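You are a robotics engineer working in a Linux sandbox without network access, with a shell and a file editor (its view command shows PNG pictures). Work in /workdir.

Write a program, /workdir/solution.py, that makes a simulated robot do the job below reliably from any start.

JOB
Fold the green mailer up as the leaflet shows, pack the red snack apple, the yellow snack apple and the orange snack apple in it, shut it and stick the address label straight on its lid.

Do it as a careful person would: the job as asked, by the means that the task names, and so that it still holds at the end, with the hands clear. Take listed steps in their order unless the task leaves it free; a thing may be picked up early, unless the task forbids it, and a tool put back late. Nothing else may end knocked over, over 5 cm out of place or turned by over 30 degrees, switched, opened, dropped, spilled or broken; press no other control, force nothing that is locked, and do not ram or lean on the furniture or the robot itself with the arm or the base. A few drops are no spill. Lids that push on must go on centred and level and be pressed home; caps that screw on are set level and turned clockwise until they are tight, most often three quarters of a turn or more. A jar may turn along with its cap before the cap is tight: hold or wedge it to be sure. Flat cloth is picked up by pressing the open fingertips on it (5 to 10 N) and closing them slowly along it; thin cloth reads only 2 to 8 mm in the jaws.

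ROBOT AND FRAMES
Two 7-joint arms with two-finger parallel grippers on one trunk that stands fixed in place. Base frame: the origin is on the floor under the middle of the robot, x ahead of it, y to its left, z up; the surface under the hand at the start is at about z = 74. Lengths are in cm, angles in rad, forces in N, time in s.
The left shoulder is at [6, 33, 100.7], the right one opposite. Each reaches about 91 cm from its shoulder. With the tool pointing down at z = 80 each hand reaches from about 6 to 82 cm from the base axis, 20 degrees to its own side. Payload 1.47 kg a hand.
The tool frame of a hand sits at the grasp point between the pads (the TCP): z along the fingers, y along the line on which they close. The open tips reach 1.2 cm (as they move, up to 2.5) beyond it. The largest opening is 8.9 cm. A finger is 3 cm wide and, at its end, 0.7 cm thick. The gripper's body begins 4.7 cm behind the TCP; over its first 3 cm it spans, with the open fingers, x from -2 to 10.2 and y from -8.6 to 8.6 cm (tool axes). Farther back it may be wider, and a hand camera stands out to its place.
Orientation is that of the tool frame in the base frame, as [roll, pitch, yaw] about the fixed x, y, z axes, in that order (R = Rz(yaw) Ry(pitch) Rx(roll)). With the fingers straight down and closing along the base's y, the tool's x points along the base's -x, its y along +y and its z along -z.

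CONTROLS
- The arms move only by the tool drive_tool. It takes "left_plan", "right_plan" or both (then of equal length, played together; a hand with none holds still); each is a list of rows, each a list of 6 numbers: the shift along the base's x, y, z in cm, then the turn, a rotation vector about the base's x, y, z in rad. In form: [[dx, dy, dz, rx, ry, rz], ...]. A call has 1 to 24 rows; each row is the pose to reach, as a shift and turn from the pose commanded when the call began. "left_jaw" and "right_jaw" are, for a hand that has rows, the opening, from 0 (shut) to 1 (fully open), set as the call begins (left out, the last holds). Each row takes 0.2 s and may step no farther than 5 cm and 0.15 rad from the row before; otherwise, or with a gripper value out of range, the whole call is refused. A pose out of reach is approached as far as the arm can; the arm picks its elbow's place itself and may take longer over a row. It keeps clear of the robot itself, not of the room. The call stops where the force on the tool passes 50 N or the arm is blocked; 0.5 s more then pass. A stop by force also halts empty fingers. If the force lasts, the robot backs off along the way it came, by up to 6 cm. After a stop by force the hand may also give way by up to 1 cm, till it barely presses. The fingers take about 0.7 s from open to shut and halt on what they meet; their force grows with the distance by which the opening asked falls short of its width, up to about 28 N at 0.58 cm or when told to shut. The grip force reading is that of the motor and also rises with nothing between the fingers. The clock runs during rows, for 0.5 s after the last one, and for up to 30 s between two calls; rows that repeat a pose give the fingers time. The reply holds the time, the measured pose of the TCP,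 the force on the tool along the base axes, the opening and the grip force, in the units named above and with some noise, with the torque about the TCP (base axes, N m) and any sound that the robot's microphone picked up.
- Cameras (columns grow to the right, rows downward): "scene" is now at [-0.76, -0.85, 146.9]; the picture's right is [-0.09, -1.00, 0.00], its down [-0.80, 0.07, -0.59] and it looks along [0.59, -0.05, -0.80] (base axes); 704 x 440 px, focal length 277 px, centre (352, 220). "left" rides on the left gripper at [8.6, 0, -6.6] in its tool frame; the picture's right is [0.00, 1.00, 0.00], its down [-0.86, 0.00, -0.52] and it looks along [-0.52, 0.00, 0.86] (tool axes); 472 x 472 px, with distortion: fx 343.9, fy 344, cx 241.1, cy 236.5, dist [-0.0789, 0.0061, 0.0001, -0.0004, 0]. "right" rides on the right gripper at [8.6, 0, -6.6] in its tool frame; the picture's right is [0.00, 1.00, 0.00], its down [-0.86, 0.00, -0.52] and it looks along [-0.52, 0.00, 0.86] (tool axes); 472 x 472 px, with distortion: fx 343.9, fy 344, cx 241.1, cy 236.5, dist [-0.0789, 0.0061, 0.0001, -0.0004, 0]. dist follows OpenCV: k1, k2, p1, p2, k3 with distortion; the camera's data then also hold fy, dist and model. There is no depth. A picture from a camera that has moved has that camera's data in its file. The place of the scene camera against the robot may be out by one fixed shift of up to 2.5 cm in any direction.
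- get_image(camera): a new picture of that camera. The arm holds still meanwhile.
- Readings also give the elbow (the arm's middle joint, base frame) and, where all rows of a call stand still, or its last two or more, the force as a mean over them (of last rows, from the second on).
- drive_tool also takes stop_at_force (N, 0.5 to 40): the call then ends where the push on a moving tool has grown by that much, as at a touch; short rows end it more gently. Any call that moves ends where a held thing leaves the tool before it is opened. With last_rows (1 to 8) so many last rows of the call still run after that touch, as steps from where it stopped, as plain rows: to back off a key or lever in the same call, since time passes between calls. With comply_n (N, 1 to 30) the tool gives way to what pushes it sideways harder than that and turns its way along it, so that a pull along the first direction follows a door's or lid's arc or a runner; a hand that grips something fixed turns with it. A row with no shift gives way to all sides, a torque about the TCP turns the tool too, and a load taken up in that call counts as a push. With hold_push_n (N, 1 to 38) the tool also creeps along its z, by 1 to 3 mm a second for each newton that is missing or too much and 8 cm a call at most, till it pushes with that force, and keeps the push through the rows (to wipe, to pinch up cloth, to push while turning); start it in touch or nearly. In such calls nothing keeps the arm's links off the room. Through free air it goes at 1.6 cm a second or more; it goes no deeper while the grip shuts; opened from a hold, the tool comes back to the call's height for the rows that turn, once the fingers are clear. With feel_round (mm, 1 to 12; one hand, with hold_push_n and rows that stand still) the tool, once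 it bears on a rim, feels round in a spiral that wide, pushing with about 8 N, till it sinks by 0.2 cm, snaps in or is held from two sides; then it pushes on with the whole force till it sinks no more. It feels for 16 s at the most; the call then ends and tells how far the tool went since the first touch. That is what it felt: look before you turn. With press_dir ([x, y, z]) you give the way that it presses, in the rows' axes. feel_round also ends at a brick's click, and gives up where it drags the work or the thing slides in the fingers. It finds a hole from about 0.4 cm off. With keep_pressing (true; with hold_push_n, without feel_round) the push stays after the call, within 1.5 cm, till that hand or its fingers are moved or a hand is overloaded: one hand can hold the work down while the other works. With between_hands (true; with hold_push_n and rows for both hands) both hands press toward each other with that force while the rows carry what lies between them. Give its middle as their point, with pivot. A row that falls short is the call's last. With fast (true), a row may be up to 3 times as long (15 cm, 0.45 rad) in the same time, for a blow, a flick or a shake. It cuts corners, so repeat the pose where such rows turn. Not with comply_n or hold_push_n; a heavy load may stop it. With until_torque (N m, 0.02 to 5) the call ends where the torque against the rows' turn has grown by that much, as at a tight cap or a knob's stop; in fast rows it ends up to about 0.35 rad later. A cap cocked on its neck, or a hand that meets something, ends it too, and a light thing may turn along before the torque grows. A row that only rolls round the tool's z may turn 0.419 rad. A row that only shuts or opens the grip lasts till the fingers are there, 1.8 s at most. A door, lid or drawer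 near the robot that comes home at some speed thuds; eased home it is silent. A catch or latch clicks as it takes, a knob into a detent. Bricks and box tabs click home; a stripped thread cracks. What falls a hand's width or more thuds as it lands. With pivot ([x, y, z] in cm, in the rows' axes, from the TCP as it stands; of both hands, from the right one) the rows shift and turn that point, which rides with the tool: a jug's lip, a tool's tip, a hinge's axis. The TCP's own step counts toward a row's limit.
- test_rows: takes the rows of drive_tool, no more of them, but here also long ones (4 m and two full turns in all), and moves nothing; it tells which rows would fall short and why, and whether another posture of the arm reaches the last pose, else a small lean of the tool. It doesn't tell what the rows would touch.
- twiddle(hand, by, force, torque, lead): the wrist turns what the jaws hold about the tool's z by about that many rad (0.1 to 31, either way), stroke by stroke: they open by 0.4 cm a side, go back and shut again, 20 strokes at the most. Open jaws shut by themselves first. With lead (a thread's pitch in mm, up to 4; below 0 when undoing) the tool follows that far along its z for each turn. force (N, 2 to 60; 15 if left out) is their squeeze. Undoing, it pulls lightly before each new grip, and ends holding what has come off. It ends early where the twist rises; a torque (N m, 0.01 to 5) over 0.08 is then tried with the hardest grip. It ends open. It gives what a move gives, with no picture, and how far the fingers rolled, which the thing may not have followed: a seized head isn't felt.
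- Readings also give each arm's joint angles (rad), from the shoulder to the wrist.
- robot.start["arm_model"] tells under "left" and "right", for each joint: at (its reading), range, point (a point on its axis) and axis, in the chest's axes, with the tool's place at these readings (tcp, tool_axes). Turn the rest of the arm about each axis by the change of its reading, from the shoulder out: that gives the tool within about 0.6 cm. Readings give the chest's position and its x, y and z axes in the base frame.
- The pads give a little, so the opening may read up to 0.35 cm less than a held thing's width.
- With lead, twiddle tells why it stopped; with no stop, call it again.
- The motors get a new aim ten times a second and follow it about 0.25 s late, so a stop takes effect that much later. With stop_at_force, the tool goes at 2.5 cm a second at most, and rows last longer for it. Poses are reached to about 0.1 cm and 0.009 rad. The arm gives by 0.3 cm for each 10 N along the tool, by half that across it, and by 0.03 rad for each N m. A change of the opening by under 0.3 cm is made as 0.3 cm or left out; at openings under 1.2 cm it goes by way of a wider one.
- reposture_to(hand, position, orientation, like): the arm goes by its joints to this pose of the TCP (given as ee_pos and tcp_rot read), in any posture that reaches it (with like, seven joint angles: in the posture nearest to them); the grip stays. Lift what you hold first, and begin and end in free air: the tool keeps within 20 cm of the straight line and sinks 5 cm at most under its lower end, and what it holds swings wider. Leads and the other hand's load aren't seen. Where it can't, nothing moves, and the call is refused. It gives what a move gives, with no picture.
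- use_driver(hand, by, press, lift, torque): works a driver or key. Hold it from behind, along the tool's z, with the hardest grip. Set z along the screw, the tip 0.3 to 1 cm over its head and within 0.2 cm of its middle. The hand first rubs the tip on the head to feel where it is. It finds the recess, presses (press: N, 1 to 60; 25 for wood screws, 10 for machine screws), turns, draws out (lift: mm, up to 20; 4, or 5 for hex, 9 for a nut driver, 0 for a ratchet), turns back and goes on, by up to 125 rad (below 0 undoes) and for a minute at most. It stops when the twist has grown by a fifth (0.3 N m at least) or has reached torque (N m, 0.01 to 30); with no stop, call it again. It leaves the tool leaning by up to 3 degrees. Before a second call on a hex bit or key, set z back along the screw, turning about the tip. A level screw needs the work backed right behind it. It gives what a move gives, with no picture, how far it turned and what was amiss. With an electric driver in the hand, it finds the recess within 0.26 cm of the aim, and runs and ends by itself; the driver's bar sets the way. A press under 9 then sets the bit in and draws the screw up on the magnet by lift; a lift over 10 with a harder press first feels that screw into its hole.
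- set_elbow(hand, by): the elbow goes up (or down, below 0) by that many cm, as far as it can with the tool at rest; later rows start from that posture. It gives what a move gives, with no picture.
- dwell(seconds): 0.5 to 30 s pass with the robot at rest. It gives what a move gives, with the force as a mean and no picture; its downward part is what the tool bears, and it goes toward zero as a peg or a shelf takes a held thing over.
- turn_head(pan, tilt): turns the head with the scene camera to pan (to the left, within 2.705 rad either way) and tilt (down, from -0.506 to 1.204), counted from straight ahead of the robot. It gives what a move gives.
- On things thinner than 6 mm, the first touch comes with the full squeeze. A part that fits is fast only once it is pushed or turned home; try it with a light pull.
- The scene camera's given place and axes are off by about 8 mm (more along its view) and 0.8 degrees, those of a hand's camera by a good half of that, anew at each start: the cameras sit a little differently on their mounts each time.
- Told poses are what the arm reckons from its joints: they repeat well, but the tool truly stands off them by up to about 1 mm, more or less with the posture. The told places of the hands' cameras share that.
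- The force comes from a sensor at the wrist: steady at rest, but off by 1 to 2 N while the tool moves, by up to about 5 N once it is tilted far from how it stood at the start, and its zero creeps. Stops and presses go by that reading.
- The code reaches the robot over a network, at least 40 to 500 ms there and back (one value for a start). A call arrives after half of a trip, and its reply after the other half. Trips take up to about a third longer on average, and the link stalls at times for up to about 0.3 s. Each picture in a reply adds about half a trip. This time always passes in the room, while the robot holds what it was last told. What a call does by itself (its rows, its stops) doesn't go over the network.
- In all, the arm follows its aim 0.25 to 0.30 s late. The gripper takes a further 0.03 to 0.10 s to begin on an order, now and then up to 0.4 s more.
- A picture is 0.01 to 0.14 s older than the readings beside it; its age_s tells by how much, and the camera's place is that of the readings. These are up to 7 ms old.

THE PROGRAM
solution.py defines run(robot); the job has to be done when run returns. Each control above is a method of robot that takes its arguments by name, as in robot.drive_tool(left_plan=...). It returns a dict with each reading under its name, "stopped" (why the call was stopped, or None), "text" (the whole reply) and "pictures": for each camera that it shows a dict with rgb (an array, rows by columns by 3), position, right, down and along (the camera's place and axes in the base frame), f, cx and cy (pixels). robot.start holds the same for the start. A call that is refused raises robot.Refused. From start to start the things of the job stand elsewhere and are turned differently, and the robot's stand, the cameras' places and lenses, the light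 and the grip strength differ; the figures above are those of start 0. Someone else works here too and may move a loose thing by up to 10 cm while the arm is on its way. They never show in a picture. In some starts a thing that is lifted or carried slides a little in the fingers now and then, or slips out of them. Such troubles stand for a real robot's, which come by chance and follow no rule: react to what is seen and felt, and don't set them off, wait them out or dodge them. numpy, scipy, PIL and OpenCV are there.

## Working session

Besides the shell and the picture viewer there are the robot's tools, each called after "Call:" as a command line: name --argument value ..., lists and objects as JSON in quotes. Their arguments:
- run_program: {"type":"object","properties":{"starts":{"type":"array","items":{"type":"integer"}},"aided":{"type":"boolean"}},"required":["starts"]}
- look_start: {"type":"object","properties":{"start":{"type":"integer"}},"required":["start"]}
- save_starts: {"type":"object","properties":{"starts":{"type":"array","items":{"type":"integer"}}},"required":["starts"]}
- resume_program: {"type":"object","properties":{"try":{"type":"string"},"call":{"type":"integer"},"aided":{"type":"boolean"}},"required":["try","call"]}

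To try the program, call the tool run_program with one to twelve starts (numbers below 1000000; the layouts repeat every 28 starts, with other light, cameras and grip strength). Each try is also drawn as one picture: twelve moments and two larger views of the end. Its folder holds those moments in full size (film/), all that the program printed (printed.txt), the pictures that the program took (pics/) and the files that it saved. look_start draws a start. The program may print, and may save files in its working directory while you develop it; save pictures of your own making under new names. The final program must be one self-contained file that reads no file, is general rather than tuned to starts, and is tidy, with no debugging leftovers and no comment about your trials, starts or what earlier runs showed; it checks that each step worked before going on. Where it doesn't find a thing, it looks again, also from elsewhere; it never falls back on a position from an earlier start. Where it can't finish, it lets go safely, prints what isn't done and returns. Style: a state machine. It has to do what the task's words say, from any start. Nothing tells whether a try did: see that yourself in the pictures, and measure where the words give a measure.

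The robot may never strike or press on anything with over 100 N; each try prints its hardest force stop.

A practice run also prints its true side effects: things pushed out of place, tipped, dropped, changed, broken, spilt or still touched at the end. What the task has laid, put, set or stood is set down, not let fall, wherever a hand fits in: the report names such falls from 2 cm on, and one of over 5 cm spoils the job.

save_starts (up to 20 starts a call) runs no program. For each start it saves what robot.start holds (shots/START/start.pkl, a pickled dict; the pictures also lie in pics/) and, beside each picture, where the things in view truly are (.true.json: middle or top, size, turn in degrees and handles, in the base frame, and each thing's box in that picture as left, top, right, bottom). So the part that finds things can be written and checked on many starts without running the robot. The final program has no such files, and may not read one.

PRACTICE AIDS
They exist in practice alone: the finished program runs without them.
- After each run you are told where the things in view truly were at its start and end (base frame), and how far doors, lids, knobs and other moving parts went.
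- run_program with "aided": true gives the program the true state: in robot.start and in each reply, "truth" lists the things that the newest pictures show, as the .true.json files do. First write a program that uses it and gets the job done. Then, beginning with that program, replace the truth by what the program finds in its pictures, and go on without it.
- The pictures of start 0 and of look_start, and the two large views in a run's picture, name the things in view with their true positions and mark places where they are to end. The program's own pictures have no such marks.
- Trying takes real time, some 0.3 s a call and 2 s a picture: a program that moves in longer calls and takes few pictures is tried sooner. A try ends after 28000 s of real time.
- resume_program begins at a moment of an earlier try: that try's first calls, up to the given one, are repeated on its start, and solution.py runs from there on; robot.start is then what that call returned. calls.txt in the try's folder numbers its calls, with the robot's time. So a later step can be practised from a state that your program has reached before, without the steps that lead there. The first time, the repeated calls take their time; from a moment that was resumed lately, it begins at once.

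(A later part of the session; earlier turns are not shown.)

```bash
cd /workdir; cat src/d_plan.py
```

```text
# ---------------------------------------------------------------- planning
# The shapes are the angles at which the hinges come to rest after each piece of work.

BACK_UP = {'back': 54}
FRONT_UP = {'front': 92, ('front ear', 1): -41, ('front ear', -1): -41}
TUCK_CREASED = {'tuck': 57}
LID_CREASED = {'lid': 28, ('wing', 1): 103}
SHUT = {'lid': 91, 'tuck': 88}
PIVOT = vec(0, 7, 0)
MARGIN = 1.0


def ears_in(side):
    return {('front ear', side): 92, ('back ear', side): 95, 'front': 82}


def flap(side, outer, top, inner):
    return {('outer', side): outer, ('top', side): top, ('inner', side): inner}


def raised(side):
    return flap(side, 50, 52, 7)


def latched(side):
    return {**flap(side, 90, 81, 99), 'back': 88, 'front': 88}


def aside(arm):
    """Out of the way of the work and of the head's view."""
    return Pose((37, -38 * arm.side, 115), axes(-UP, X))


def apart(first, second):
    return cKDTree(first).query(second)[0].min()


def viewpoint(arm, room, target, heading, height):
    """A pose from which the hand's camera looks down at a target from about that side, or None."""
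    for drop, turn in itertools.product((0, 4, 8), (0, 20, -20, 40, -40)):
        side = vec(cos(heading + turn), sin(heading + turn), 0) * vec(1, -arm.side, 0)
        pose = Pose(target + (height - drop) * (UP + 0.6 * side) - 4.6 * side, axes(-UP, side))
        if room.clearance(hand_points(pose, OPEN)) > 5 and arm.kinematics.follows([pose]):
            return pose
    return None


class Understudy:
    """Stands in for an arm while work is rehearsed, and notes where the hand would go."""

    force = np.zeros(3)

    def __init__(self, arm):
        self.side, self.kinematics = arm.side, arm.kinematics
        self.aim, self.gap, self.ways, self.points = None, 0.0, [], []

    def travel(self, goal, *via, gap=None):
        self.aim = goal
        self.ways.append([])
        self.move(goal, gap=gap)

    def move(self, *way, gap=None, **options):
        self.grip(gap)
        for pose in way:
            self.points += [hand_points(step, self.gap) for step in self.aim.steps_to(pose, 2, 0.2)]
            self.ways[-1].append(pose)
            self.aim = pose

    def grip(self, gap):
        self.gap = self.gap if gap is None else gap

    def press(self, pose, force):
        self.move(pose)

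    def bear(self, force):
        pass


class Rehearsal:
    """The room and the reach that a piece of work takes, wherever the mailer lies."""

    def __init__(self, work, hand, other, shape):
        self.hand, self.arms, box = hand, [Understudy(hand), Understudy(other)], Frame(0, 0, 0)
        work(*self.arms, box)
        self.mailer = box.local(MAILER.surface(placed(shape, box)))
        points = box.local(np.concatenate([points for arm in self.arms for points in arm.points]))
        self.points = np.r_[self.mailer, np.unique((points * 1.5).round(), axis=0) / 1.5]

    def footprint(self, box):
        return self.points @ box.R.T + box.origin

    def within_reach(self, box):
        return all(arm.kinematics.follows([pose.turned(TABLE * UP, box.R) + vec(box.x, box.y, 0) for pose in way])
                   for arm in self.arms for way in arm.ways)


def holding(work, back):
    """The work of one hand, together with the other one's hold on the lid."""
    def both(hand, holder, box):
        poise_at_lid(holder, box, back, 0)
        grip_lid(holder, box, back, 0)
        work(hand, holder, box)
    return both


def back_wall_work(hand, helper, blank):
    poise_at_tuck(hand, helper, blank)
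    get_under_tuck(hand, helper, blank, 4.8)
    sweep_back_wall(hand, helper, blank)


def front_wall_work(hand, helper, blank):
    pin_base(helper, blank, 2.5, 18)
    raise_front_wall(hand, blank)
    poise_at_front_wall(hand, blank)
    fold_front_wall(hand, helper, blank)


def ear_work(hand, holder, box):
    fold_ears(hand, box, BACK_UP['back'])


def flap_work(hand, holder, box):
    nudge_front_wall(hand, box, 86)
    raise_side(hand, holder, box, box, 60, 0)


def latch_work(hand, holder, box):
    latch_side(hand, box)


def side_work(hand, holder, box):
    flap_work(hand, holder, box)
    latch_work(hand, holder, box)


def packing_work(hand, holder, box):
    for slot in SLOTS:
        hand.travel(over_slot(box, slot), gap=OPEN)
        hand.move(slot_pose(box, slot))


def closing_work(hand, other, box):
    fold_wing(hand, box)
    grip_wing(hand, box)
    fold_wing(other, box)
    fold_tuck(other, box)
    crease_lid(hand, box)
    shut_lid(hand, other, box)


def label_work(pinch):
    def work(hand, other, box):
        closing_work(hand, other, box)
        lay_label(other, hand, label_spot(box), pinch)
    return work


class Plan:
    """Where the mailer is to lie for each stage, so that the arms reach it and touch nothing else."""

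    def __init__(self, bot, room):
        self.bot, self.room, self.stations, self.hands, self.zones = bot, room, {}, {}, {'slide': None}
        left, right = bot.arms
        self.last, self.shape = None, {}
        self.add('back wall', self.edge_places(), (back_wall_work, right, 0), (back_wall_work, left, 6))
        self.shape.update(BACK_UP)
        self.add('front wall', self.edge_places(), (front_wall_work, left, 0), (front_wall_work, right, 3))
        self.shape.update(FRONT_UP)
        for hand in (right, left):
            self.add(f'{hand.name} ears', self.work_places(hand), (holding(ear_work, 54), hand, 0))
            self.shape.update(ears_in(hand.side))
        for hand in (left, right):
            self.add(f'{hand.name} flap', self.work_places(hand), (holding(side_work, self.shape['back']), hand, 0),
                     (holding(flap_work, self.shape['back']), hand, 12))
            self.shape.update(raised(hand.side), back=88)
            self.add(f'{hand.name} latch', self.work_places(hand), (holding(latch_work, 88), hand, 0))
            self.shape.update(latched(hand.side))
        self.add('pack', self.work_places(right), (holding(packing_work, 88), right, 0))
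        self.add('close', self.work_places(None), (holding(label_work(self.pinch(room.feeder)), 88), right, 0))

    def edge_places(self):
        """Places with the front wall beyond the table's edge, each with how ill it suits."""
        return [(Frame(self.room.edge(y) + inset, y, -90), 0.3 * abs(y) + 2 * abs(inset - 8))
                for y in range(-34, 9, 2) for inset in (8, 7, 6, 5)]

    def work_places(self, hand):
        middle = -4.5 + 4.5 * hand.side if hand else -5
        nearest = self.room.edge(0) + 7.5
        return [(Frame(x, y, yaw), 0.6 * abs(x - 48) + 0.2 * abs(y - middle) + 0.4 * abs(yaw + 90))
                for x in sorted({max(x, nearest) for x in (39, 42, 45, 48, 51, 54)})
                for y in range(-40, 11, 2) for yaw in (-90, -100, -80, -110, -70)]

    def add(self, stage, places, *ways):
        """Picks the best place, and the best of the ways to do a stage: its work, its hand and a handicap."""
        choices = []
        for work, hand, handicap in ways:
            rehearsal = Rehearsal(work, hand, self.bot.other(hand), self.shape)
            for box, cost in places:
                room = self.room.clearance(rehearsal.footprint(box))
                if room >= MARGIN:
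                    shift = 0 if self.last is None or box.near(self.last, 0.1, 0.1) else 3
                    choices.append((handicap + cost + shift + 2 * max(0, 2.5 - room), rehearsal, box))
        for _, rehearsal, box in sorted(choices, key=lambda choice: choice[0]):
            way = [frame.point(0, 0, 0) + rehearsal.mailer @ frame.R.T for frame in blend(self.last or box, box)]
            if self.room.clearance(np.concatenate(way)) >= MARGIN / 2 and rehearsal.within_reach(box):
                self.stations[stage], self.hands[stage], self.last = box, rehearsal.hand, box
                self.zones[stage] = low_part(np.concatenate([rehearsal.footprint(box), *way]))
                return
        raise Trouble(f'there is no room for the {stage}')

    def pinch(self, label, box=None):
        """A way to pinch the label that the left arm reaches at the feeder, and also over the box."""
        for pinch in PINCHES:
            hand, helper = Understudy(self.bot.left), Understudy(self.bot.right)
            poise_at_label(hand, label, pinch)
            peel_label(hand, label, pinch)
            if box:
                lay_label(hand, helper, label_spot(box), pinch)
            if all(map(hand.kinematics.follows, hand.ways)):
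                return pinch
        raise Trouble('the label is out of reach')

    def slide(self, blank):
        """Finds strokes that bring the flat blank to the table's edge: straight, or turned in a free place."""
        goal, flat = self.stations['back wall'], MAILER.surface({'x': 0, 'y': 0, 'yaw': 0}) - TABLE * UP
        turn, edge = signed(goal.yaw - blank.yaw), self.room.edge(0)
        ways = []
        for yaw in [blank.yaw + way for way in (turn, turn - math.copysign(360, turn)) if abs(way) < 250]:
            end = Frame(goal.x, goal.y, yaw)
            ways.append(blend(blank, end))
            for x, y in itertools.product(np.arange(edge + 8, edge + 33, 3), range(-30, 13, 3)):
                ways.append(blend(blank, around(x, y, blank.yaw), around(x, y, yaw), end))
        enough = min(MARGIN, self.room.clearance(flat @ blank.R.T + blank.origin) - 0.2)
        for way in sorted(ways, key=len):
            swept = np.concatenate([flat @ frame.R.T + frame.origin for frame in way])
            if self.room.clearance(swept) >= enough and (strokes := self.strokes_along(way)):
                hands = [hand_points(in_notch(finger, frame, 1), 0)
                         for fingers, frames in strokes for finger in fingers for frame in frames]
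                self.zones['slide'] = low_part(np.concatenate([swept, *hands]))
                return strokes
        raise Trouble('there is no room to turn the blank')

    def strokes_along(self, way):
        """Splits a way into stretches, each with a pair of fingers that can steer the blank along it."""
        strokes = []
        while len(way) > 1:
            lasts = functools.cache(functools.partial(self.steers, way))
            pairs = [[Finger(arm, *notch, camera * notch[1]) for arm, notch, camera in zip(arms, cage, cameras)]
                     for cage in CAGES for arms in itertools.permutations(self.bot.arms)
                     for cameras in itertools.product((1, -1), repeat=2)]
            count, fingers = 0, None
            for pair in pairs:
                if count < len(way) and min(map(lasts, pair)) > count:
                    clear = leading(hands_apart(pair, frame) for frame in way[:min(map(lasts, pair))])
                    count, fingers = max((count, fingers), (clear, pair), key=lambda choice: choice[0])
            if count < min(4, len(way)):
                return None
            strokes.append((fingers, way[:count]))
            way = way[count - 1:]
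        return strokes

    def steers(self, way, finger):
        """For how many frames of a way a finger can stay in its notch, and leave it."""
        clear = leading(min(self.room.clearance(hand_points(in_notch(finger, frame, out), 0)) for out in (0, 1))
                        >= MARGIN / 2 for frame in way)
        return clear and finger.arm.kinematics.passes([in_notch(finger, frame, 0.6, 5) for frame in way[:clear]])

    def free_stages(self, apple, stage):
        """For how many stages from this one on an apple is out of the way."""
        stages = list(self.zones)
        return leading(self.zones[name].query(apple)[0] > APPLE + 1.5 for name in stages[stages.index(stage):])

    def parking_places(self, apple, others, stage):
        """Free places on the table, first those that are near and stay out of the way the longest."""
        places, shoulder = [], self.bot.right.shoulder[:2]
        for x, y in itertools.product(np.arange(5, 50, 2), np.arange(5, 110, 2)):
            place = vec(self.room.edge(apple[1]) + x, self.room.right + y)
            reach, stages = norm(place - shoulder), self.free_stages(place, stage)
            if (stages and 28 < reach < 70 and all(norm(place - other) > 8 for other in others)
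                    and self.room.clearance(vec(*place, TABLE + APPLE)[None]) > 6):
                crowded = max(0, 7 - min(x, y)) + max(0, reach - 60) + max(0, 7 - self.zones[stage].query(place)[0])
                places.append((norm(place - apple) + 4 * crowded - 30 * stages, place))
        return [place for _, place in sorted(places, key=lambda choice: choice[0])]


def leading(checks):
    return sum(1 for _ in itertools.takewhile(bool, checks))


def low_part(points):
    """What would meet an apple on the table, seen from above."""
    return cKDTree(points[points[:, 2] < TABLE + 2 * APPLE + 1.5, :2])


def around(x, y, yaw):
    """The blank's frame with the middle of the sheet at a point."""
    return Frame(*Frame(x, y, yaw).point(*-PIVOT)[:2], yaw)


def blend(*frames):
    """Small steps through these frames, turning about the middle of the sheet."""
    way = [frames[0]]
    for start, end in zip(frames, frames[1:]):
        first, last = (vec(*frame.point(*PIVOT)[:2], frame.yaw) for frame in (start, end))
        count = math.ceil(max(norm((last - first)[:2]) / 1.2, abs(last[2] - first[2]) / 3, 1e-3))
        way += [around(*step) for step in np.linspace(first, last, count + 1)[1:]]
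    return way


def hands_apart(fingers, blank):
    """Whether the hands, and the arms seen from above, keep clear of each other."""
    poses = [in_notch(finger, blank) for finger in fingers]
    arms = [np.linspace(finger.arm.shoulder, pose.p, 15)[:, :2] for finger, pose in zip(fingers, poses)]
    return apart(*arms) > 17 and apart(*(hand_points(pose, 0) for pose in poses)) > 8
```

```bash
cd /workdir; cat src/e_job.py; cat dev/log.py dev/r.py dev/res.sh dev/b.sh
```

```text
# ---------------------------------------------------------------- the job

class Job:
    """The state machine. Each state does one step, checks it and names the next state."""

    TRIES = 4

    def __init__(self, robot):
        self.robot, self.bot, self.eyes = robot, Bot(robot, self.clearance), Eyes(robot)
        self.left, self.right = self.bot.arms
        self.room = self.plan = None
        self.holder = self.hold_at = None
        self.apples, self.packed, self.load, self.pinch = [], 0, None, None
        self.states = {
            'survey': self.survey, 'slide': self.slide, 'back wall': self.back_wall, 'front wall': self.front_wall,
            'right ears': lambda: self.ears(self.right, 'left ears'),
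            'left ears': lambda: self.ears(self.left, 'left side'),
            'left side': lambda: self.side(self.left, 'right side'),
            'right side': lambda: self.side(self.right, 'pack'),
            'pack': self.pack, 'right wing': self.right_wing, 'left wing': self.left_wing, 'tuck': self.tuck,
            'crease': self.crease, 'shut': self.shut, 'peel': self.peel, 'stick': self.stick}

    def run(self, state='survey'):
        failures = collections.Counter()
        while state:
            try:
                state = self.states[state]()
            except (Trouble, self.robot.Refused) as trouble:
                print(f'{state}: {trouble}')
                failures[state] += 1
                self.back_off()
                if failures[state] == self.TRIES:
                    names = list(self.states)
                    print('Not done:', ', '.join(names[names.index(state):]))
                    return
        print('The mailer is folded, packed, shut and labelled.')

    # Moving about and looking.

    def clearance(self, arm, points):
        """How near points of this arm's hand come to anything that is known."""
        other = self.bot.other(arm)
        gaps = [apart(points, hand_points(other.pose, other.gap)) - 5]
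        gaps += [apart(points, [(*apple, TABLE + APPLE)]) - APPLE for apple in self.apples]
        if self.room:
            gaps += [self.room.clearance(points), apart(points, MAILER.surface(self.eyes.state))]
        return min(gaps)

    def stand_aside(self, *arms):
        for arm in arms or self.bot.arms:
            if arm is self.holder:
                self.let_go()
            if norm(arm.aim.p - aside(arm).p) > 2:
                arm.travel(aside(arm))

    def look(self, hand, loose=(), shapes=({},)):
        lookout(hand, self.eyes.box)
        return self.eyes.track([hand], loose, shapes)

    def approach(self, poise, arms, loose=()):
        """Goes to poses near the mailer and looks, till the mailer lies where it was expected."""
        for _ in range(3):
            expected = self.eyes.box
            poise(expected)
            if self.eyes.track(arms, loose).near(expected, 1.5, 5):
                return self.eyes.box
        raise Trouble('the mailer does not stay in its place')

    def expect(self, hinge, low, high):
        if not low <= self.eyes.state[hinge] <= high:
            raise Trouble(f'{hinge} stands at {self.eyes.state[hinge]:.0f} degrees')

    def back_off(self):
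        """Lets go of the mailer, sets a carried apple down and takes both hands away."""
        for arm in sorted(self.bot.arms, key=lambda arm: arm is self.holder):
            with contextlib.suppress(Trouble, self.robot.Refused):
                if arm is self.holder:
                    self.let_go()
                elif arm.pose.p[2] < TABLE + 22 and norm(arm.aim.p - aside(arm).p) > 2:
                    if 0.1 < arm.gap < 2:
                        arm.grip(4)
                    arm.move(arm.aim.back(8), arm.aim.back(10) + 4 * UP)
        with contextlib.suppress(Trouble, self.robot.Refused):
            if self.load:
                self.park('pack' if self.eyes.state['outer', 1] else 'slide')
        with contextlib.suppress(Trouble, self.robot.Refused):
            self.stand_aside()
            if self.plan:
                self.eyes.track([])
                self.find_apples()

    # Holding the mailer by its lid.

    def hold(self, arm, station):
        state = self.eyes.state
        if self.holder is not arm:
            if self.holder:
                self.stand_aside(self.holder)
            box = self.approach(lambda box: poise_at_lid(arm, box, state['back'], state['lid']), [arm], ['back'])
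            self.holder, self.hold_at = arm, (box, self.eyes.state['back'], self.eyes.state['lid'])
            grip_lid(arm, *self.hold_at)
            if not 0.12 < arm.gap < 0.6:
                raise Trouble('the lid is not between the fingers')
        if not station.near(self.hold_at[0], 3, 8):
            self.stand_aside(self.bot.other(arm))
        self.hold_at = (station, *self.hold_at[1:])
        arm.move(lid_grip(arm, *self.hold_at), step=1.5)
        self.eyes.state = placed(self.eyes.state, station)

    def let_go(self):
        arm, self.holder = self.holder, None
        if self.hold_at and arm.gap < 0.6:
            arm.move(lid_grip(arm, *self.hold_at), step=1)
        leave_lid(arm)

    def ready(self, stage, loose=()):
        """Makes room for a stage, brings the mailer there by its lid and looks at it."""
        hand = self.plan.hands[stage]
        self.clear_way(stage)
        self.hold(self.bot.other(hand), self.plan.stations[stage])
        return self.look(hand, loose)

    # Handling the apples.

    def loose_apples(self, view):
        box = self.eyes.box
        return [apple for apple in spot_apples(view, self.eyes.state) if not self.packed or (
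            np.abs(box.local((*apple, 0))[:2]) > (11, 7)).any()]

    def find_apples(self):
        """Looks for the apples that are not packed: with the head, and then with the hands."""
        self.stand_aside(self.right)
        self.apples = self.loose_apples(self.eyes.view('scene'))
        for arm, (x, y) in itertools.product((self.right, self.left), ((12, -45), (32, -40), (32, -12), (8, -15))):
            if len(self.apples) + self.packed >= 3:
                return
            pose = viewpoint(arm, self.room, vec(self.room.edge(0) + x, y * arm.side, TABLE), 130, 30)
            if pose:
                self.stand_aside()
                arm.travel(pose, gap=OPEN)
                self.apples += [apple for apple in self.loose_apples(self.eyes.view(arm.name))
                                if all(norm(apple - known) > 4 for known in self.apples)]
        if len(self.apples) + self.packed < 3:
            raise Trouble('an apple is missing')

    def reachable(self, arm, poses):
        """The first of these poses at an apple that the arm reaches from above without touching anything."""
        return next((pose for pose in poses if self.clearance(arm, np.concatenate(
            [hand_points(pose.back(distance), OPEN) for distance in (0, 2, 5)])) > 0.8
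            and arm.kinematics.follows([pose + 11 * UP, pose.back(6), pose])), None)

    def pick(self, apple, tool, off=0.0):
        self.apples = [other for other in self.apples if other is not apple]
        for _ in range(3):
            arm, grip = next(((arm, grip) for arm in (self.right, self.left) if (
                grip := self.reachable(arm, apple_grips(arm, apple, tool, off)))), (None, None))
            if not grip:
                raise Trouble('an apple is out of reach')
            if arm is self.holder:
                self.let_go()
            arm.travel(grip + 11 * UP, gap=OPEN)
            seen = [place for place in self.loose_apples(self.eyes.view(arm.name))
                    if all(norm(place - other) > 3 for other in self.apples)]
            if not seen:
                raise Trouble('an apple is not where it was')
            place = min(seen, key=lambda place: norm(place - apple))
            shift, apple = vec(*(place - apple), 0), place
            if norm(shift) < 2:
                self.load = arm, grip.R
                take_apple(arm, grip + shift)
                return self.check_load()
        raise Trouble('an apple does not stay in its place')

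    def check_load(self):
        arm = self.load[0]
        if not 4.3 < arm.gap < 6.3:
            self.load = None
            raise Trouble('there is no apple in the hand')
        return arm

    def park(self, stage):
        arm, tool = self.check_load(), self.load[1]
        for place in self.plan.parking_places(arm.pose.p[:2], self.apples, stage)[:60]:
            put = self.reachable(arm, apple_grips(arm, place, tool, leans=[0]))
            if put:
                arm.travel(put + 9 * UP)
                set_apple_down(self.check_load(), put, 2.5, 2.5)
                self.load, self.apples = None, self.apples + [place]
                arm.move(put + 11 * UP)
                return
        raise Trouble('there is no place to park an apple')

    def clear_way(self, stage):
        """Parks the apples that stand where a stage needs room."""
        while blocking := [apple for apple in self.apples if not self.plan.free_stages(apple, stage)]:
            self.pick(min(blocking, key=lambda apple: apple[1]), axes(-UP, X))
            self.park(stage)

    # The states.

    def survey(self):
        """Finds everything, and the errors of the cameras, and plans the work."""
        for arm in self.bot.arms:
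            with contextlib.suppress(self.robot.Refused):
                arm.swing_to(aside(arm))
        self.stand_aside()
        for pan, tilt in ((None, None), (-0.1, 0.9), (0.3, 0.8), (-0.4, 0.8)):
            if tilt:
                self.robot.turn_head(pan=pan, tilt=tilt)
            views = [self.eyes.view('scene')]
            blank, label = spot_blank(views[0], self.eyes.state), spot_label(views[0], self.eyes.state)
            if blank and label:
                break
        else:
            raise Trouble('the blank or the label is not in sight')
        self.eyes.state.update(blank)
        self.room = Room(views[0], self.eyes.state, label, spot_apples(views[0], self.eyes.state))
        for arm in self.bot.arms:
            for heading, height in ((205, 27), (320, 20), (80, 27)):
                if pose := viewpoint(arm, self.room, self.eyes.box.point(*PIVOT), heading, height):
                    arm.travel(pose, gap=OPEN)
                    views.append(self.eyes.view(arm.name))
            self.stand_aside(arm)
        self.eyes.calibrate(views)
        label = spot_label(views[0], self.eyes.state) or label
        self.room = Room(views[0], self.eyes.state, label, spot_apples(views[0], self.eyes.state))
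        self.find_apples()
        self.plan = Plan(self.bot, self.room)
        return 'slide'

    def slide(self):
        """Brings the flat blank to the table's edge, with its lid away from the robot."""
        strokes = self.plan.slide(self.eyes.box)
        self.clear_way('slide')
        for fingers, way in strokes:
            self.stand_aside()
            blank = self.approach(functools.partial(poise_at_notches, self.bot, fingers), self.bot.arms)
            if not blank.near(way[0], 3, 8):
                raise Trouble('the blank is not where it should be')
            steer_blank(self.bot, fingers, blend(blank, way[1]) + way[2:])
            self.eyes.state = placed(self.eyes.state, way[-1])
            self.eyes.track(self.bot.arms)
        if not self.eyes.box.near(self.plan.stations['back wall'], 1.5, 4):
            raise Trouble('the blank did not follow the fingers')
        return 'back wall'

    def back_wall(self):
        hand = self.plan.hands['back wall']
        helper = self.bot.other(hand)
        self.clear_way('back wall')
        blank = self.approach(functools.partial(poise_at_tuck, hand, helper), [helper])
        if not blank.near(self.plan.stations['back wall'], 2, 6):
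            return 'slide'
        get_under_tuck(hand, helper, blank, 12.8 + self.room.edge(blank.y) - blank.x)
        sweep_back_wall(hand, helper, blank)
        self.eyes.track([helper], ['back'], [BACK_UP, {'back': 25}, {'back': 0}])
        self.expect('back', 40, 75)
        return 'front wall'

    def front_wall(self):
        hand, station = self.plan.hands['front wall'], self.plan.stations['front wall']
        helper = self.bot.other(hand)
        self.clear_way('front wall')
        if not self.eyes.box.near(station, 2.5, 6):
            self.hold(hand, station)
            self.let_go()
        blank = self.look(hand, ['front'])
        if self.eyes.state['front'] < 40:
            pin_base(helper, blank, 2.5, 18)
            raise_front_wall(hand, self.eyes.track([hand]))
            poise_at_front_wall(hand, self.eyes.box)
            blank = self.eyes.track([hand], ['front'], [{'front': 55}, {'front': 15}])
            self.expect('front', 40, 110)
        pin_base(helper, blank, 4.3, 14)
        poise_at_front_wall(hand, blank)
        fold_front_wall(hand, helper, blank)
        self.look(hand, ['front', 'back'], [FRONT_UP, {'front': 60}])
        self.expect('front', 78, 110)
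        return 'right ears'

    def ears(self, hand, following):
        box = self.ready(f'{hand.name} ears')
        fold_ears(hand, box, self.hold_at[1])
        done, ears = ears_in(hand.side), [('front ear', hand.side), ('back ear', hand.side)]
        self.look(hand, ['front'], [done, {**done, ears[0]: -41}, {**done, ears[1]: 0}])
        for ear in ears:
            self.expect(ear, 80, 105)
        return following

    def side(self, hand, following):
        """Raises a side flap over the ears and latches it inside."""
        holder = self.bot.other(hand)
        box = self.ready(f'{hand.name} flap', ['front'])
        for _ in range(2):
            if self.eyes.state['front'] < 84:
                nudge_front_wall(hand, box, 86)
                box = self.look(hand, ['front'], [{'front': 86}])
        raise_side(hand, holder, box, *self.hold_at)
        self.hold_at = (self.hold_at[0], 89, 2)
        self.eyes.state.update(back=88, lid=3)
        box = self.look(hand, [('outer', hand.side), ('top', hand.side)], [raised(hand.side), flap(hand.side, 0, 0, 0)])
        self.expect(('outer', hand.side), 35, 75)
        if not self.plan.stations[f'{hand.name} latch'].near(self.hold_at[0], 0.1, 0.1):
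            self.ready(f'{hand.name} latch')
            stand_back_wall(holder, *self.hold_at)
            box = self.eyes.track([hand])
        latch_side(hand, box)
        self.look(hand, ['front'], [latched(hand.side), flap(hand.side, 52, 59, 39), raised(hand.side)])
        self.expect(('outer', hand.side), 85, 95)
        return following

    def pack(self):
        if not self.apples:
            return 'right wing'
        if not self.packed:
            self.ready('pack')
            self.stand_aside(self.left)
        box, slot = self.eyes.box, SLOTS[self.packed]
        arm = self.pick(min(self.apples, key=lambda apple: norm(apple - box.origin[:2])),
                        slot_pose(box, slot).R, slot[2])
        arm.travel(over_slot(box, slot))
        box = self.eyes.track([])
        set_apple_down(self.check_load(), slot_pose(box, slot), 7.5, 0.7)
        self.load, self.packed = None, self.packed + 1
        arm.move(over_slot(box, slot))
        self.eyes.view(arm.name)
        return 'pack'

    def right_wing(self):
        fold_wing(self.right, self.ready('close'))
        self.look(self.right, (), [{('wing', 1): 95}, {('wing', 1): 45}, {('wing', 1): 0}])
        self.expect(('wing', 1), 80, 110)
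        return 'left wing'

    def hold_wing(self):
        """Hands the mailer over to the right hand, which holds the lid together with its wing."""
        if self.holder is not self.right:
            grip_wing(self.right, self.look(self.right))
            if self.holder:
                self.let_go()
            self.holder, self.hold_at = self.right, None
            self.eyes.state['wing', 1] = 172
            if not 0.4 < self.right.gap < 1.2:
                raise Trouble('the wing is not between the fingers')

    def left_wing(self):
        self.hold_wing()
        fold_wing(self.left, self.look(self.left))
        self.look(self.left, (), [{('wing', -1): 94}, {('wing', -1): 45}, {('wing', -1): 0}])
        self.expect(('wing', -1), 80, 110)
        return 'tuck'

    def tuck(self):
        self.hold_wing()
        fold_tuck(self.left, self.look(self.left))
        self.look(self.left, ['tuck'], [TUCK_CREASED, {'tuck': 30}, {'tuck': 0}])
        self.expect('tuck', 40, 80)
        return 'crease'

    def crease(self):
        self.hold_wing()
        crease_lid(self.right, self.look(self.left))
        self.holder = None
        self.eyes.state.update(LID_CREASED)
        self.look(self.right, ['lid'], [LID_CREASED, {'lid': 0}])
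        self.expect('lid', 15, 60)
        return 'shut'

    def shut(self):
        lookout(self.left, self.eyes.box)
        shut_lid(self.right, self.left, self.look(self.right))
        self.look(self.right, ['lid'], [SHUT, {'lid': 50, 'tuck': 50}, {'lid': 33, 'tuck': 60}])
        self.expect('lid', 86, 96)
        return 'peel'

    def peel(self):
        self.stand_aside(self.left)
        label = self.find_label()
        self.pinch = self.plan.pinch(label, self.eyes.box)
        poise_at_label(self.left, label, self.pinch)
        self.eyes.view('scene'), self.eyes.view('left')
        peel_label(self.left, label, self.pinch)
        self.eyes.view('scene'), self.eyes.view('left')
        return 'stick'

    def find_label(self):
        views = [self.eyes.view('scene')]
        label = spot_label(views[0], self.eyes.state)
        if not label:
            raise Trouble('the label is not in sight')
        self.room.feeder = frame_of(label)
        if pose := viewpoint(self.left, self.room, self.room.feeder.point(0, 0, FEEDER_TOP), 230, 17):
            self.left.travel(pose, gap=OPEN)
            views.append(self.eyes.view('left'))
        state, count = LABEL.fit({**self.eyes.state, **label}, {'x': 1, 'y': 1, 'yaw': 4}, views, 'dark')
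        if count < 15:
            raise Trouble('the label does not look as expected')
        self.room.feeder = frame_of(state)
        return self.room.feeder

    def stick(self):
        lay_label(self.left, self.right, label_spot(self.look(self.right)), self.pinch)
        self.look(self.right)
        self.stand_aside()
        return None


def run(robot):
    Job(robot).run()


# ---- dev logger (not part of the final program)
import pickle, traceback, time, base64, zlib
np.set_printoptions(precision=2, suppress=True, linewidth=200)
SHORT = lambda n: n[13:].replace('right ', 'R').replace('left ', 'L').replace(' wall', '').replace('wall ', '').replace(' ear', 'E').replace('lid wing', 'wing').replace(' flap', '')
def KEY(k): return k if isinstance(k, str) else ('R' if k[1] > 0 else 'L') + k[0].replace(' ear', 'E')
LOG = open('log.txt', 'w', buffering=1)
def log(*a): print(*a, file=LOG)
SNAP = None
class Dev:
    def __init__(s, robot):
        s.r = robot; s.start = dict(robot.start); s.Refused = robot.Refused; s.n = 0; s.job = None; s.truth = {}; s.t = 0; s.pics = []
        if SNAP: s.start['arm_model'] = SNAP['model']; s.n = SNAP['call']
    def __getattr__(s, name):
        f = getattr(s.r, name)
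        def call(**kw):
            names = [x.name for x in traceback.extract_stack() if x.name not in ('<module>', 'run', 'play', 'move', '<lambda>', 'call', 'wrapped', 'together', 'traced', '<listcomp>', '_run_code', '_run_module_as_main', 'run_path', '_run_module_code', 'g')]
            where = '/'.join(names[-3:])
            try: rep = f(**kw)
            except s.Refused as e: log('  REFUSED', where, str(e)[:200]); raise
            s.n += 1; s.t = rep.get('time', s.t)
            for t in rep.get('truth', []) if rep.get('pictures') else []:
                if 'now' in t: s.truth[SHORT(t['name'])] = t['now']
                if t['name'] == 'green mailer': s.truth['M'] = (*t['centre'], t['yaw'], t['tilt'])
                if t['name'] == 'snack apple': s.truth.setdefault('A', set()).add(tuple(t['centre']))
                if t['name'] == 'address label': s.truth['L'] = (*t['centre'], t['yaw'], t['tilt'])
            if name == 'get_image':
                p = rep['pictures'][kw['camera']]; s.pics.append((s.n, kw['camera'], int(np.asarray(p['rgb']).astype(np.int64).sum())))
                log(f'  {s.n} {s.t:.0f}s pic {kw["camera"]} {where}'); return rep
            F = s.job.eyes.box if s.job and 'x' in s.job.eyes.state else Frame(0, 0, 0); out = []
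            for h in ('left', 'right'):
                if h + '_plan' in kw or kw.get('hand') == h or np.linalg.norm(rep[h + '_wrist_force']) > 4:
                    P = Pose(rep[h + '_ee_pos'], Rotation.from_euler('xyz', rep[h + '_tcp_rot']).as_matrix()); g = rep[h + '_finger_gap']
                    out.append(f"{h[0].upper() if h + '_plan' in kw else h[0]} {F.local(P.back(-tip_reach(g)).p)} F{np.round(np.array(rep[h + '_wrist_force']) @ F.R).astype(int)} g{g}" + (f" J{np.round(rep[h + '_joint angles'], 1)} E{np.round(rep[h + '_elbow']).astype(int)}" if abs(rep[h + '_joint angles'][2]) > 1.2 or abs(rep[h + '_elbow'][1]) > 51 or abs(rep[h + '_joint angles'][6]) > 2.95 else ''))
            heard = rep['text'].partition('heard:')[2].split('\n')[0]
            log(f'  {s.n} {s.t:.0f}s {where if name == "drive_tool" else name}', *out, *(['STOP', rep['stopped'][:90]] if rep.get('stopped') else []), *(['HEARD', heard] if heard else []))
            return rep
        return call
def instrument(job, dev):
    tracks = []
    def traced(name):
        f = getattr(job.eyes, name)
        def g(*a, **kw):
            before = dict(job.eyes.state); t0 = time.process_time()
            if name != 'calibrate': dev.truth = {}
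            try: return f(*a, **kw)
            finally:
                st, T = job.eyes.state, dev.truth; M = T.get('M')
                hinges = ' '.join(f"{KEY(k)}={st[k]:.0f}" + (f"/{T[KEY(k)]:.0f}" if KEY(k) in T else '') for k in MAILER.panels if abs(st[k]) > 1.5 or abs(T.get(KEY(k), 0)) > 1.5)
                err = f"err {frame_of(st).local(M[:3]).round(2)} {signed(M[3] - st['yaw']):.1f} tilt {M[4]}" if M else ''
                mm = f'mm {job.eyes.mismatch(st):.3f} stray {job.eyes.stray(st):.3f}' if job.eyes.views else ''
                log(f"SEE {dev.n} ({st['x']:.2f},{st['y']:.2f},{st['yaw']:.1f}) {err} {mm} cpu {time.process_time() - t0:.1f} | {hinges}", *([sorted(T['A'])] if 'A' in T and job.packed else []))
                tracks.append(dict(call=dev.n, before=before, after=dict(st), truth=dict(T), args=list(a[1:]), pics=dev.pics[-len(job.eyes.views):] if name != 'calibrate' else list(dev.pics)))
                pickle.dump(tracks, open('tracks.pkl', 'wb'))
        setattr(job.eyes, name, g)
    traced('track'); traced('calibrate')
    def wrap(name, f):
        def wrapped():
            log(f'== {name} call {dev.n} t={dev.t:.0f} apples {[a.round(1).tolist() for a in job.apples]}')
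            if job.plan:
                fr = lambda b: (b.x, b.y, b.yaw)
                snap = dict(state=name, call=dev.n, model=dev.start['arm_model'], eyes=dict(job.eyes.state), 
                            room={**{k: v for k, v in vars(job.room).items() if k not in ('feeder', 'to_leaflet')}}, leaflet=np.packbits(job.room.to_leaflet < Room.BLUR), feeder=fr(job.room.feeder),
                            holder=job.holder and job.holder.name, hold_at=job.hold_at and (fr(job.hold_at[0]), *job.hold_at[1:]), apples=job.apples, packed=job.packed, pinch=job.pinch and tuple(job.pinch),
                            aims={a.name: (a.aim.p, a.aim.R) for a in job.bot.arms})
                open(f'snap_{dev.n:03d}_{name.replace(" ", "_")}.txt', 'w').write(base64.b64encode(zlib.compress(pickle.dumps(snap, 4))).decode())
            if name in STOP_AT: return None
            try: nxt = f()
            except (Trouble, dev.Refused) as e: log('TROUBLE', name, e); raise
            if name == 'survey': log('PLAN edge', job.room.line, 'right', job.room.right, 'feeder', vars(job.room.feeder)['origin'], job.room.feeder.yaw, dev.truth.get('L'), sorted(dev.truth.get('A', [])), {k: (job.plan.hands[k].name[0], round(b.x), b.y, b.yaw) for k, b in job.plan.stations.items()})
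            return nxt
        return wrapped
    job.states = {k: wrap(k, f) for k, f in job.states.items()}
STOP_AT = ()
DEV_TRIES = None
def run(robot):
    dev = Dev(robot); job = dev.job = Job(dev); instrument(job, dev)
    if DEV_TRIES: job.TRIES = DEV_TRIES
    if SNAP:
        S = SNAP; job.eyes.state = {**job.eyes.state, **S['eyes']}
        r = job.room = Room.__new__(Room); vars(r).update(S['room']); r.feeder = Frame(*S['feeder']); sh = Room.POINTS.shape[:2]
        m = np.unpackbits(S['leaflet'])[:sh[0] * sh[1]].reshape(sh); r.to_leaflet = Room.CELL * (cv2.distanceTransform(1 - m, cv2.DIST_L2, 5) - cv2.distanceTransform(m, cv2.DIST_L2, 5)) + Room.BLUR
        job.plan = Plan(job.bot, r); job.holder = S['holder'] and getattr(job, S['holder']); job.hold_at = S['hold_at'] and (Frame(*S['hold_at'][0]), *S['hold_at'][1:])
        job.apples, job.packed, job.pinch = S['apples'], S['packed'], S['pinch'] and Pinch(*S['pinch'])
        for a in job.bot.arms: a.aim = Pose(*S['aims'][a.name])
    try: job.run(*([SNAP['state']] if SNAP else []))
    except Exception: log(traceback.format_exc()); raise
    finally:
        for c in ('scene',): job.eyes.view(c)
        log('END', dev.n, dev.t)
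DEV_TRIES = 2
#!/bin/bash
# dev/res.sh snapfile [python line] : builds a solution that resumes from that snapshot
cd /workdir; echo "SNAP = pickle.loads(zlib.decompress(base64.b64decode('$(cat $1)')))" > dev/r.py; echo "$2" >> dev/r.py; dev/b.sh dev/log.py dev/r.py
#!/bin/bash
# dev/b.sh [extra dev files]  builds solution.py
cd /workdir; cat src/a_core.py src/b_sight.py src/c_moves.py src/d_plan.py src/e_job.py "$@" > solution.py; python3 -m py_compile solution.py; wc -l solution.py; date +%T
```

```bash
cd /workdir; sed -n '/== left side/,$p' runs/048_start7/log.txt | cut -c1-230 | head -120
```

```text
== left side call 156 t=314 apples [[62.8, -38.1], [64.9, -30.2], [52.9, -42.2]]
  157 316s side/ready/hold R [ 6.74 15.89 13.49] F[0 0 0] g0.33
  158 317s lookout/travel/travel L [-18.02  -2.99  16.92] F[0 0 0] g0.0
  159 317s pic scene look/track/view
  160 317s pic left look/track/view
SEE 160 (47.99,-10.13,-90.2) err [0.07 0.01 0.2 ] 0.2 tilt 0 mm 0.040 stray 0.001 cpu 0.2 | front=67 back=53/52 RfrontE=92 RbackE=95/94 LfrontE=92/89 LbackE=95/95
  161 321s nudge_front_wall/travel/travel L [-14.05 -10.95  11.89] F[ 1 -1 -1] g0.0
  162 324s side/nudge_front_wall L [ -7.13 -10.51   5.4 ] F[ 1 -1 -1] g0.0
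  163 326s side/nudge_front_wall L [-7.11 -7.95  5.37] F[ 1 -1 -1] g0.0
  164 329s side/nudge_front_wall L [-15.02 -10.98  13.87] F[ 1 -1 -1] g0.0
  165 333s lookout/travel/travel L [-18.13  -3.07  16.91] F[0 1 0] g0.0
  166 334s dwell
  167 334s pic scene look/track/view
  168 334s pic left look/track/view
SEE 168 (48.00,-10.10,-90.3) err [ 0.1 -0.   0.2] 0.3 tilt 0 mm 0.041 stray 0.001 cpu 0.2 | front=84 back=53/52 RfrontE=92 RbackE=95/94 LfrontE=92/88 LbackE=95/95
  169 339s raise_side/travel/travel L [-26.45   0.03  10.94] F[ 1  0 -1] g0.0
  170 340s side/raise_side R [ 6.79 15.99 17.53] F[ 0  0 -1] g0.27
  171 342s side/raise_side L [-23.52   0.11   0.98] F[ 1 -1 -1] g0.0
  172 344s side/raise_side R [ 6.82 16.09 13.48] F[0 0 0] g0.33
  173 347s side/raise_side/stand_back_wall R [ 6.83  4.77 16.89] F[0 0 1] g0.33
  174 348s raise_side/stand_back_wall/bear R [ 6.85  4.87 16.86] F[ 0 -1  8] g0.33
  175 350s side/raise_side/stand_back_wall R [ 6.81  5.96 16.9 ] F[0 1 6] g0.27
  176 355s side/raise_side L [-5.64 -0.96  8.36] F[0 0 1] g0.0 r [ 6.81  5.94 16.9 ] F[0 1 7] g0.27
  177 356s side/raise_side L [-5.51 -0.99  6.45] F[1 0 2] g0.0 r [ 6.81  5.93 16.9 ] F[0 1 6] g0.27
  178 359s side/raise_side L [-17.93  -1.47  17.04] F[ 1 -1 -1] g0.0 r [ 6.81  5.95 16.9 ] F[0 1 6] g0.27
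  179 362s lookout/travel/travel L [-17.9   -2.92  17.07] F[0 0 0] g0.0 r [ 6.81  5.94 16.9 ] F[0 1 6] g0.27
  180 362s pic scene look/track/view
  181 362s pic left look/track/view
SEE 181 (47.99,-9.90,-90.0) err [0.3  0.01 0.1 ] 0.0 tilt 0 mm 0.051 stray 0.000 cpu 0.4 | front=84 back=88/88 lid=3/2 RfrontE=92/91 RbackE=95/94 Louter=50/48 Ltop=43/36 Linner=7/19 LfrontE=92/89 LbackE=95
  182 369s latch_side/travel/travel L [-20.18  -1.47  17.13] F[0 0 0] g6.51 r [ 7.04  5.93 16.9 ] F[0 0 6] g0.27
  183 371s latch_side/travel/travel L [-21.16  -0.97  17.06] F[0 0 0] g6.51 r [ 7.04  5.93 16.9 ] F[0 1 6] g0.27
  184 373s side/latch_side L [-15.16  -0.96   9.76] F[0 0 0] g6.51 r [ 7.04  5.93 16.9 ] F[0 1 6] g0.27
  185 376s side/latch_side L [-9.17 -0.9   5.47] F[0 1 2] g6.57 r [ 7.04  5.93 16.9 ] F[0 1 6] g0.27
  186 378s side/latch_side L [-7.81 -0.99  4.41] F[0 0 1] g5.55 r [ 7.05  5.93 16.89] F[0 1 7] g0.27
  187 379s side/latch_side L [-8.18 -0.97  3.44] F[1 0 2] g4.68 r [ 7.05  5.93 16.89] F[0 1 7] g0.27
  188 380s side/latch_side L [-8.57 -0.99  2.22] F[1 0 2] g3.99 r [ 7.05  5.93 16.89] F[0 1 6] g0.27
  189 381s side/latch_side L [-8.72 -0.97  0.96] F[ 0 -1  3] g3.72 r [ 7.04  5.93 16.89] F[0 1 6] g0.27
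  190 383s side/latch_side L [-8.95 -0.93  0.88] F[1 0 0] g3.03 r [ 7.04  5.94 16.89] F[0 1 6] g0.27
  191 384s side/latch_side L [-9.26 -0.92  0.9 ] F[2 0 0] g2.28 r [ 7.01  5.93 16.9 ] F[0 0 6] g0.33
  192 385s side/latch_side L [-9.67 -0.91  0.95] F[2 0 0] g1.47 r [ 6.98  5.93 16.89] F[-1  1  6] g0.33
  193 387s side/latch_side L [-9.89 -0.9   0.97] F[1 0 2] g0.93 r [ 7.02  5.95 16.89] F[0 1 6] g0.33
  194 388s side/latch_side/grip L [-9.9  -0.9   0.97] F[0 0 0] g4.05 r [ 7.02  5.95 16.89] F[0 0 6] g0.33
  195 391s side/latch_side L [-17.91  -3.98  17.  ] F[0 0 0] g4.05 r [ 7.03  5.93 16.9 ] F[-1  1  7] g0.27
  196 396s lookout/travel/travel L [-17.89  -3.21  16.98] F[0 0 0] g0.0 r [ 7.03  5.94 16.9 ] F[-1  1  6] g0.27
  197 399s lookout/travel/travel L [-17.95  -2.92  17.05] F[0 1 0] g0.0 r [ 7.03  5.94 16.9 ] F[0 1 6] g0.27
  198 399s pic scene look/track/view
  199 399s pic left look/track/view
SEE 199 (48.03,-9.91,-90.4) err [ 0.19 -0.03  0.1 ] 0.4 tilt 0 mm 0.045 stray 0.000 cpu 0.4 | front=86 back=88/88 lid=3/3 RfrontE=92/91 RbackE=95/94 Louter=90/90 Ltop=81/70 Linner=99/109 LfrontE=92/90 LbackE=95
== right side call 199 t=399 apples [[62.8, -38.1], [64.9, -30.2], [52.9, -42.2]]
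  200 401s hold/stand_aside/let_go R [ 6.99  5.82 16.9 ] F[-1  0  0] g0.33
  201 402s let_go/leave_lid/grip R [ 7.05  5.82 16.92] F[0 0 0] g3.99
  202 404s stand_aside/let_go/leave_lid R [19.44  5.86 23.97] F[0 0 0] g3.99
  203 408s stand_aside/travel/travel R [ 28.11 -10.9   38.62] F[-1  0  0] g3.99
  204 414s poise_at_lid/travel/travel L [-17.86   5.19  22.1 ] F[1 0 0] g6.99
  205 415s poise_at_lid/travel/travel L [-17.94   5.9   22.49] F[ 1 -1 -1] g6.99
  206 415s pic scene approach/track/view
  207 415s pic left approach/track/view
SEE 207 (47.58,-10.10,-91.0) err [-0.    0.12  0.1 ] 0.0 tilt 0 mm 0.060 stray 0.000 cpu 0.2 | front=86/83 back=82/83 lid=3/1 RfrontE=92 RbackE=95 Louter=90/90 Ltop=81/70 Linner=99/109 LfrontE=92/90 LbackE=95/90
  208 418s ready/hold/grip_lid L [-7.45  7.79 16.97] F[ 1  0 -1] g6.99
  209 420s hold/grip_lid/grip L [-6.84  7.68 16.82] F[ 1 -1  0] g0.27
  210 422s side/ready/hold L [-17.21   7.86  16.85] F[ 2 -1 -1] g0.27
  211 425s lookout/travel/travel R [17.99 -3.02 16.94] F[0 0 0] g0.0 J[-1.2 -0.9  1.3  2.2  0.9  1.4  1.3] E[  3 -10 120]
  212 425s pic scene look/track/view
  213 425s pic right look/track/view
SEE 213 (48.02,0.18,-90.2) err [0.18 0.08 0.2 ] 0.2 tilt 0 mm 0.339 stray 0.000 cpu 0.2 | front=86 back=82/83 lid=3/2 RfrontE=92/91 RbackE=95 Louter=90/90 Ltop=81/70 Linner=99/109 LfrontE=92 LbackE=95/90
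  214 429s raise_side/travel/travel R [26.43  0.02 10.98] F[-1  0  0] g0.0 J[-2.2 -0.5  1.8  2.3  1.3  1.5  2.1] E[ 19 -24 126]
  215 431s side/raise_side L [-6.73  7.68 20.83] F[ 1 -1 -2] g0.33
  216 432s side/raise_side R [23.56 -0.    1.05] F[0 0 0] g0.0 J[-2.4 -0.7  2.1  2.3  1.6  1.5  1.9] E[ 25 -21 121]
  217 434s side/raise_side L [-6.72  7.76 16.84] F[1 0 0] g0.27
  218 436s side/raise_side/stand_back_wall L [-6.79  4.87 16.85] F[1 0 0] g0.27
  219 437s raise_side/stand_back_wall/bear L [-6.8   4.95 16.85] F[-1 -2  7] g0.27
  220 438s side/raise_side/stand_back_wall L [-6.76  5.95 16.91] F[1 0 6] g0.33
  221 444s side/raise_side l [-6.76  5.94 16.91] F[0 0 6] g0.33 R [ 5.72 -1.04  8.34] F[1 0 3] g0.0 J[-1.7 -0.4  2.   2.4  1.7  1.2  2.2] E[ 13 -20 126]
  222 445s side/raise_side l [-6.76  5.94 16.91] F[0 0 6] g0.33 R [ 5.6  -1.03  6.42] F[-1  0  4] g0.0 J[-1.8 -0.5  2.   2.4  1.8  1.2  2.2] E[ 14 -18 125]
  223 448s side/raise_side l [-6.76  5.95 16.91] F[0 0 6] g0.33 R [17.94 -1.51 17.06] F[-1  0  0] g0.0
  224 451s lookout/travel/travel l [-6.76  5.95 16.91] F[1 0 6] g0.33 R [17.98 -2.97 17.04] F[0 0 0] g0.0 J[-1.  -0.5  1.2  2.3  0.5  1.1  1.5] E[  4 -20 127]
  225 451s pic scene look/track/view
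  226 451s pic right look/track/view
SEE 226 (48.08,0.35,-90.6) err [0.25 0.02 0.1 ] 0.6 tilt 0 mm 0.128 stray 0.046 cpu 1.5 | front=86 back=88 lid=3/3 Router=47 Rtop=48/32 Rinner=7/26 RfrontE=92 RbackE=95 Louter=90/51 Ltop=81/46 Linner=99/65 LfrontE=92 LbackE=95/89
  227 459s latch_side/travel/travel l [-6.63  5.83 16.9 ] F[1 0 6] g0.33 R [20.27 -1.42 17.11] F[-1  0  0] g6.51
  228 461s latch_side/travel/travel l [-6.63  5.83 16.9 ] F[0 0 6] g0.33 R [21.26 -1.02 17.  ] F[0 0 0] g6.51
  229 463s side/latch_side l [-6.63  5.84 16.9 ] F[1 0 6] g0.33 R [15.19 -1.03  9.8 ] F[0 0 0] g6.51
  230 466s side/latch_side l [-6.63  5.83 16.9 ] F[0 0 6] g0.33 R [ 9.21 -1.03  5.38] F[-1  0  2] g6.51
  231 468s side/latch_side l [-6.63  5.83 16.9 ] F[1 0 6] g0.33 R [ 7.97 -1.04  4.41] F[0 0 2] g5.52
  232 469s side/latch_side l [-6.63  5.83 16.9 ] F[0 0 6] g0.33 R [ 8.29 -1.02  3.53] F[-1  1  2] g4.56
  233 471s side/latch_side l [-6.64  5.84 16.9 ] F[0 0 6] g0.33 R [ 8.71 -1.05  2.22] F[-1 -1  0] g4.08
  234 472s side/latch_side l [-6.64  5.85 16.9 ] F[1 0 6] g0.33 R [ 8.75 -0.95  1.08] F[2 0 5] g3.72
  235 473s side/latch_side l [-6.7   5.84 16.89] F[0 0 6] g0.33 R [ 9.18 -0.98  0.94] F[2 0 2] g2.73
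  236 474s side/latch_side l [-6.71  5.85 16.89] F[0 0 6] g0.33 R [ 9.45 -0.98  0.92] F[1 0 1] g2.16
  237 476s side/latch_side l [-6.72  5.85 16.89] F[0 0 6] g0.33 R [ 9.75 -1.    0.96] F[0 0 0] g1.56
  238 477s side/latch_side l [-6.79  5.87 16.89] F[-1  0  6] g0.33 R [ 9.98 -1.    0.96] F[ 1 -1  3] g0.93
  239 478s side/latch_side/grip l [-6.77  5.87 16.89] F[-1  0  6] g0.33 R [ 9.97 -1.    0.96] F[-1  0  1] g3.99
  240 481s side/latch_side l [-6.49  5.84 16.91] F[2 0 6] g0.27 R [17.99 -3.99 16.98] F[-1  0  0] g3.96
  241 487s lookout/travel/travel l [-6.5   5.84 16.91] F[2 0 7] g0.27 R [17.93 -3.25 16.98] F[-1  0  0] g0.0
  242 489s lookout/travel/travel l [-6.5   5.84 16.91] F[2 0 6] g0.27 R [17.98 -2.95 17.01] F[0 0 0] g0.0 J[-1.  -0.5  1.2  2.3  0.5  1.1  1.6] E[  4 -21 128]
  243 489s pic scene look/track/view
  244 489s pic right look/track/view
SEE 244 (47.86,-0.04,-90.6) err [ 0.16 -0.06  0.2 ] 0.6 tilt 0 mm 0.100 stray 0.049 cpu 1.4 | front=84 back=88 lid=3/5 Router=52 Rtop=59/42 Rinner=39/60 RfrontE=92 RbackE=95 Louter=90/51 Ltop=81/46 Linner=99/64 LfrontE=92 LbackE=9
TROUBLE right side ('outer', 1) stands at 52 degrees
  245 494s back_off l [-6.9   6.06 16.91] F[2 0 6] g0.27 R [17.57 -2.8  31.03] F[0 0 0] g0.0
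  246 494s back_off/let_go L [-7.01  5.99 16.92] F[2 0 0] g0.27
  247 496s let_go/leave_lid/grip L [-7.06  6.   16.94] F[ 1  0 -1] g3.99
  248 498s back_off/let_go/leave_lid L [-19.41   5.78  24.02] F[ 1 -1 -1] g3.99
  249 502s stand_aside/travel/travel L [-37.81 -11.16  38.58] F[ 0  0 -1] g3.99
  250 503s dwell
  251 506s stand_aside/travel/travel R [ 38.01 -10.44  38.55] F[-1  0  0] g0.0
  252 506s pic scene back_off/track/view
SEE 252 (47.86,-0.04,-90.6) err [-0.61 -2.96  0.1 ] 15.6 tilt 0 mm 0.388 stray 0.206 cpu 0.8 | front=84 back=88 lid=3 Router=52 Rtop=59/41 Rinner=39/59 RfrontE=92 RbackE=95 Louter=90 Ltop=81/46 Linner=99/64 LfrontE=92 LbackE=95
== right side call 252 t=506 apples [[62.8, -38.1], [64.9, -30.2], [52.9, -42.2]]
  253 510s poise_at_lid/travel/travel L [-17.97   5.95  22.42] F[ 1  0 -1] g6.99
  254 510s pic scene approach/track/view
  255 510s pic left approach/track/view
SEE 255 (44.89,0.53,-73.9) err [-0.07  0.03  0.1 ] -1.1 tilt 0 mm 0.160 stray 0.052 cpu 1.0 | front=84 back=54/54 lid=3/1 Router=52 Rtop=59 Rinner=39 RfrontE=92 RbackE=95 Louter=90/50 Ltop=81/46 Linner=99/64 LfrontE=92/87 LbackE=9
  256 514s poise_at_lid/travel/travel L [-18.11   5.96  22.43] F[ 1 -1 -2] g6.99
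  257 514s pic scene approach/track/view
  258 514s pic left approach/track/view
SEE 258 (44.85,0.53,-74.0) err [-0.05  0.07  0.1 ] -1.0 tilt 0 mm 0.170 stray 0.052 cpu 1.1 | front=84/81 back=53/54 lid=3/1 Router=52 Rtop=59 Rinner=39 RfrontE=92 RbackE=95 Louter=90/50 Ltop=81/46 Linner=99/64 LfrontE=92/87 Lback
  259 518s ready/hold/grip_lid L [-7.59 15.68 14.03] F[ 1 -1 -1] g6.99
  260 519s hold/grip_lid/grip L [-6.95 15.51 13.9 ] F[ 1 -1  0] g0.27
  261 521s side/ready/hold L [-1.14 19.73 13.88] F[ 1 -1  0] g0.27
```

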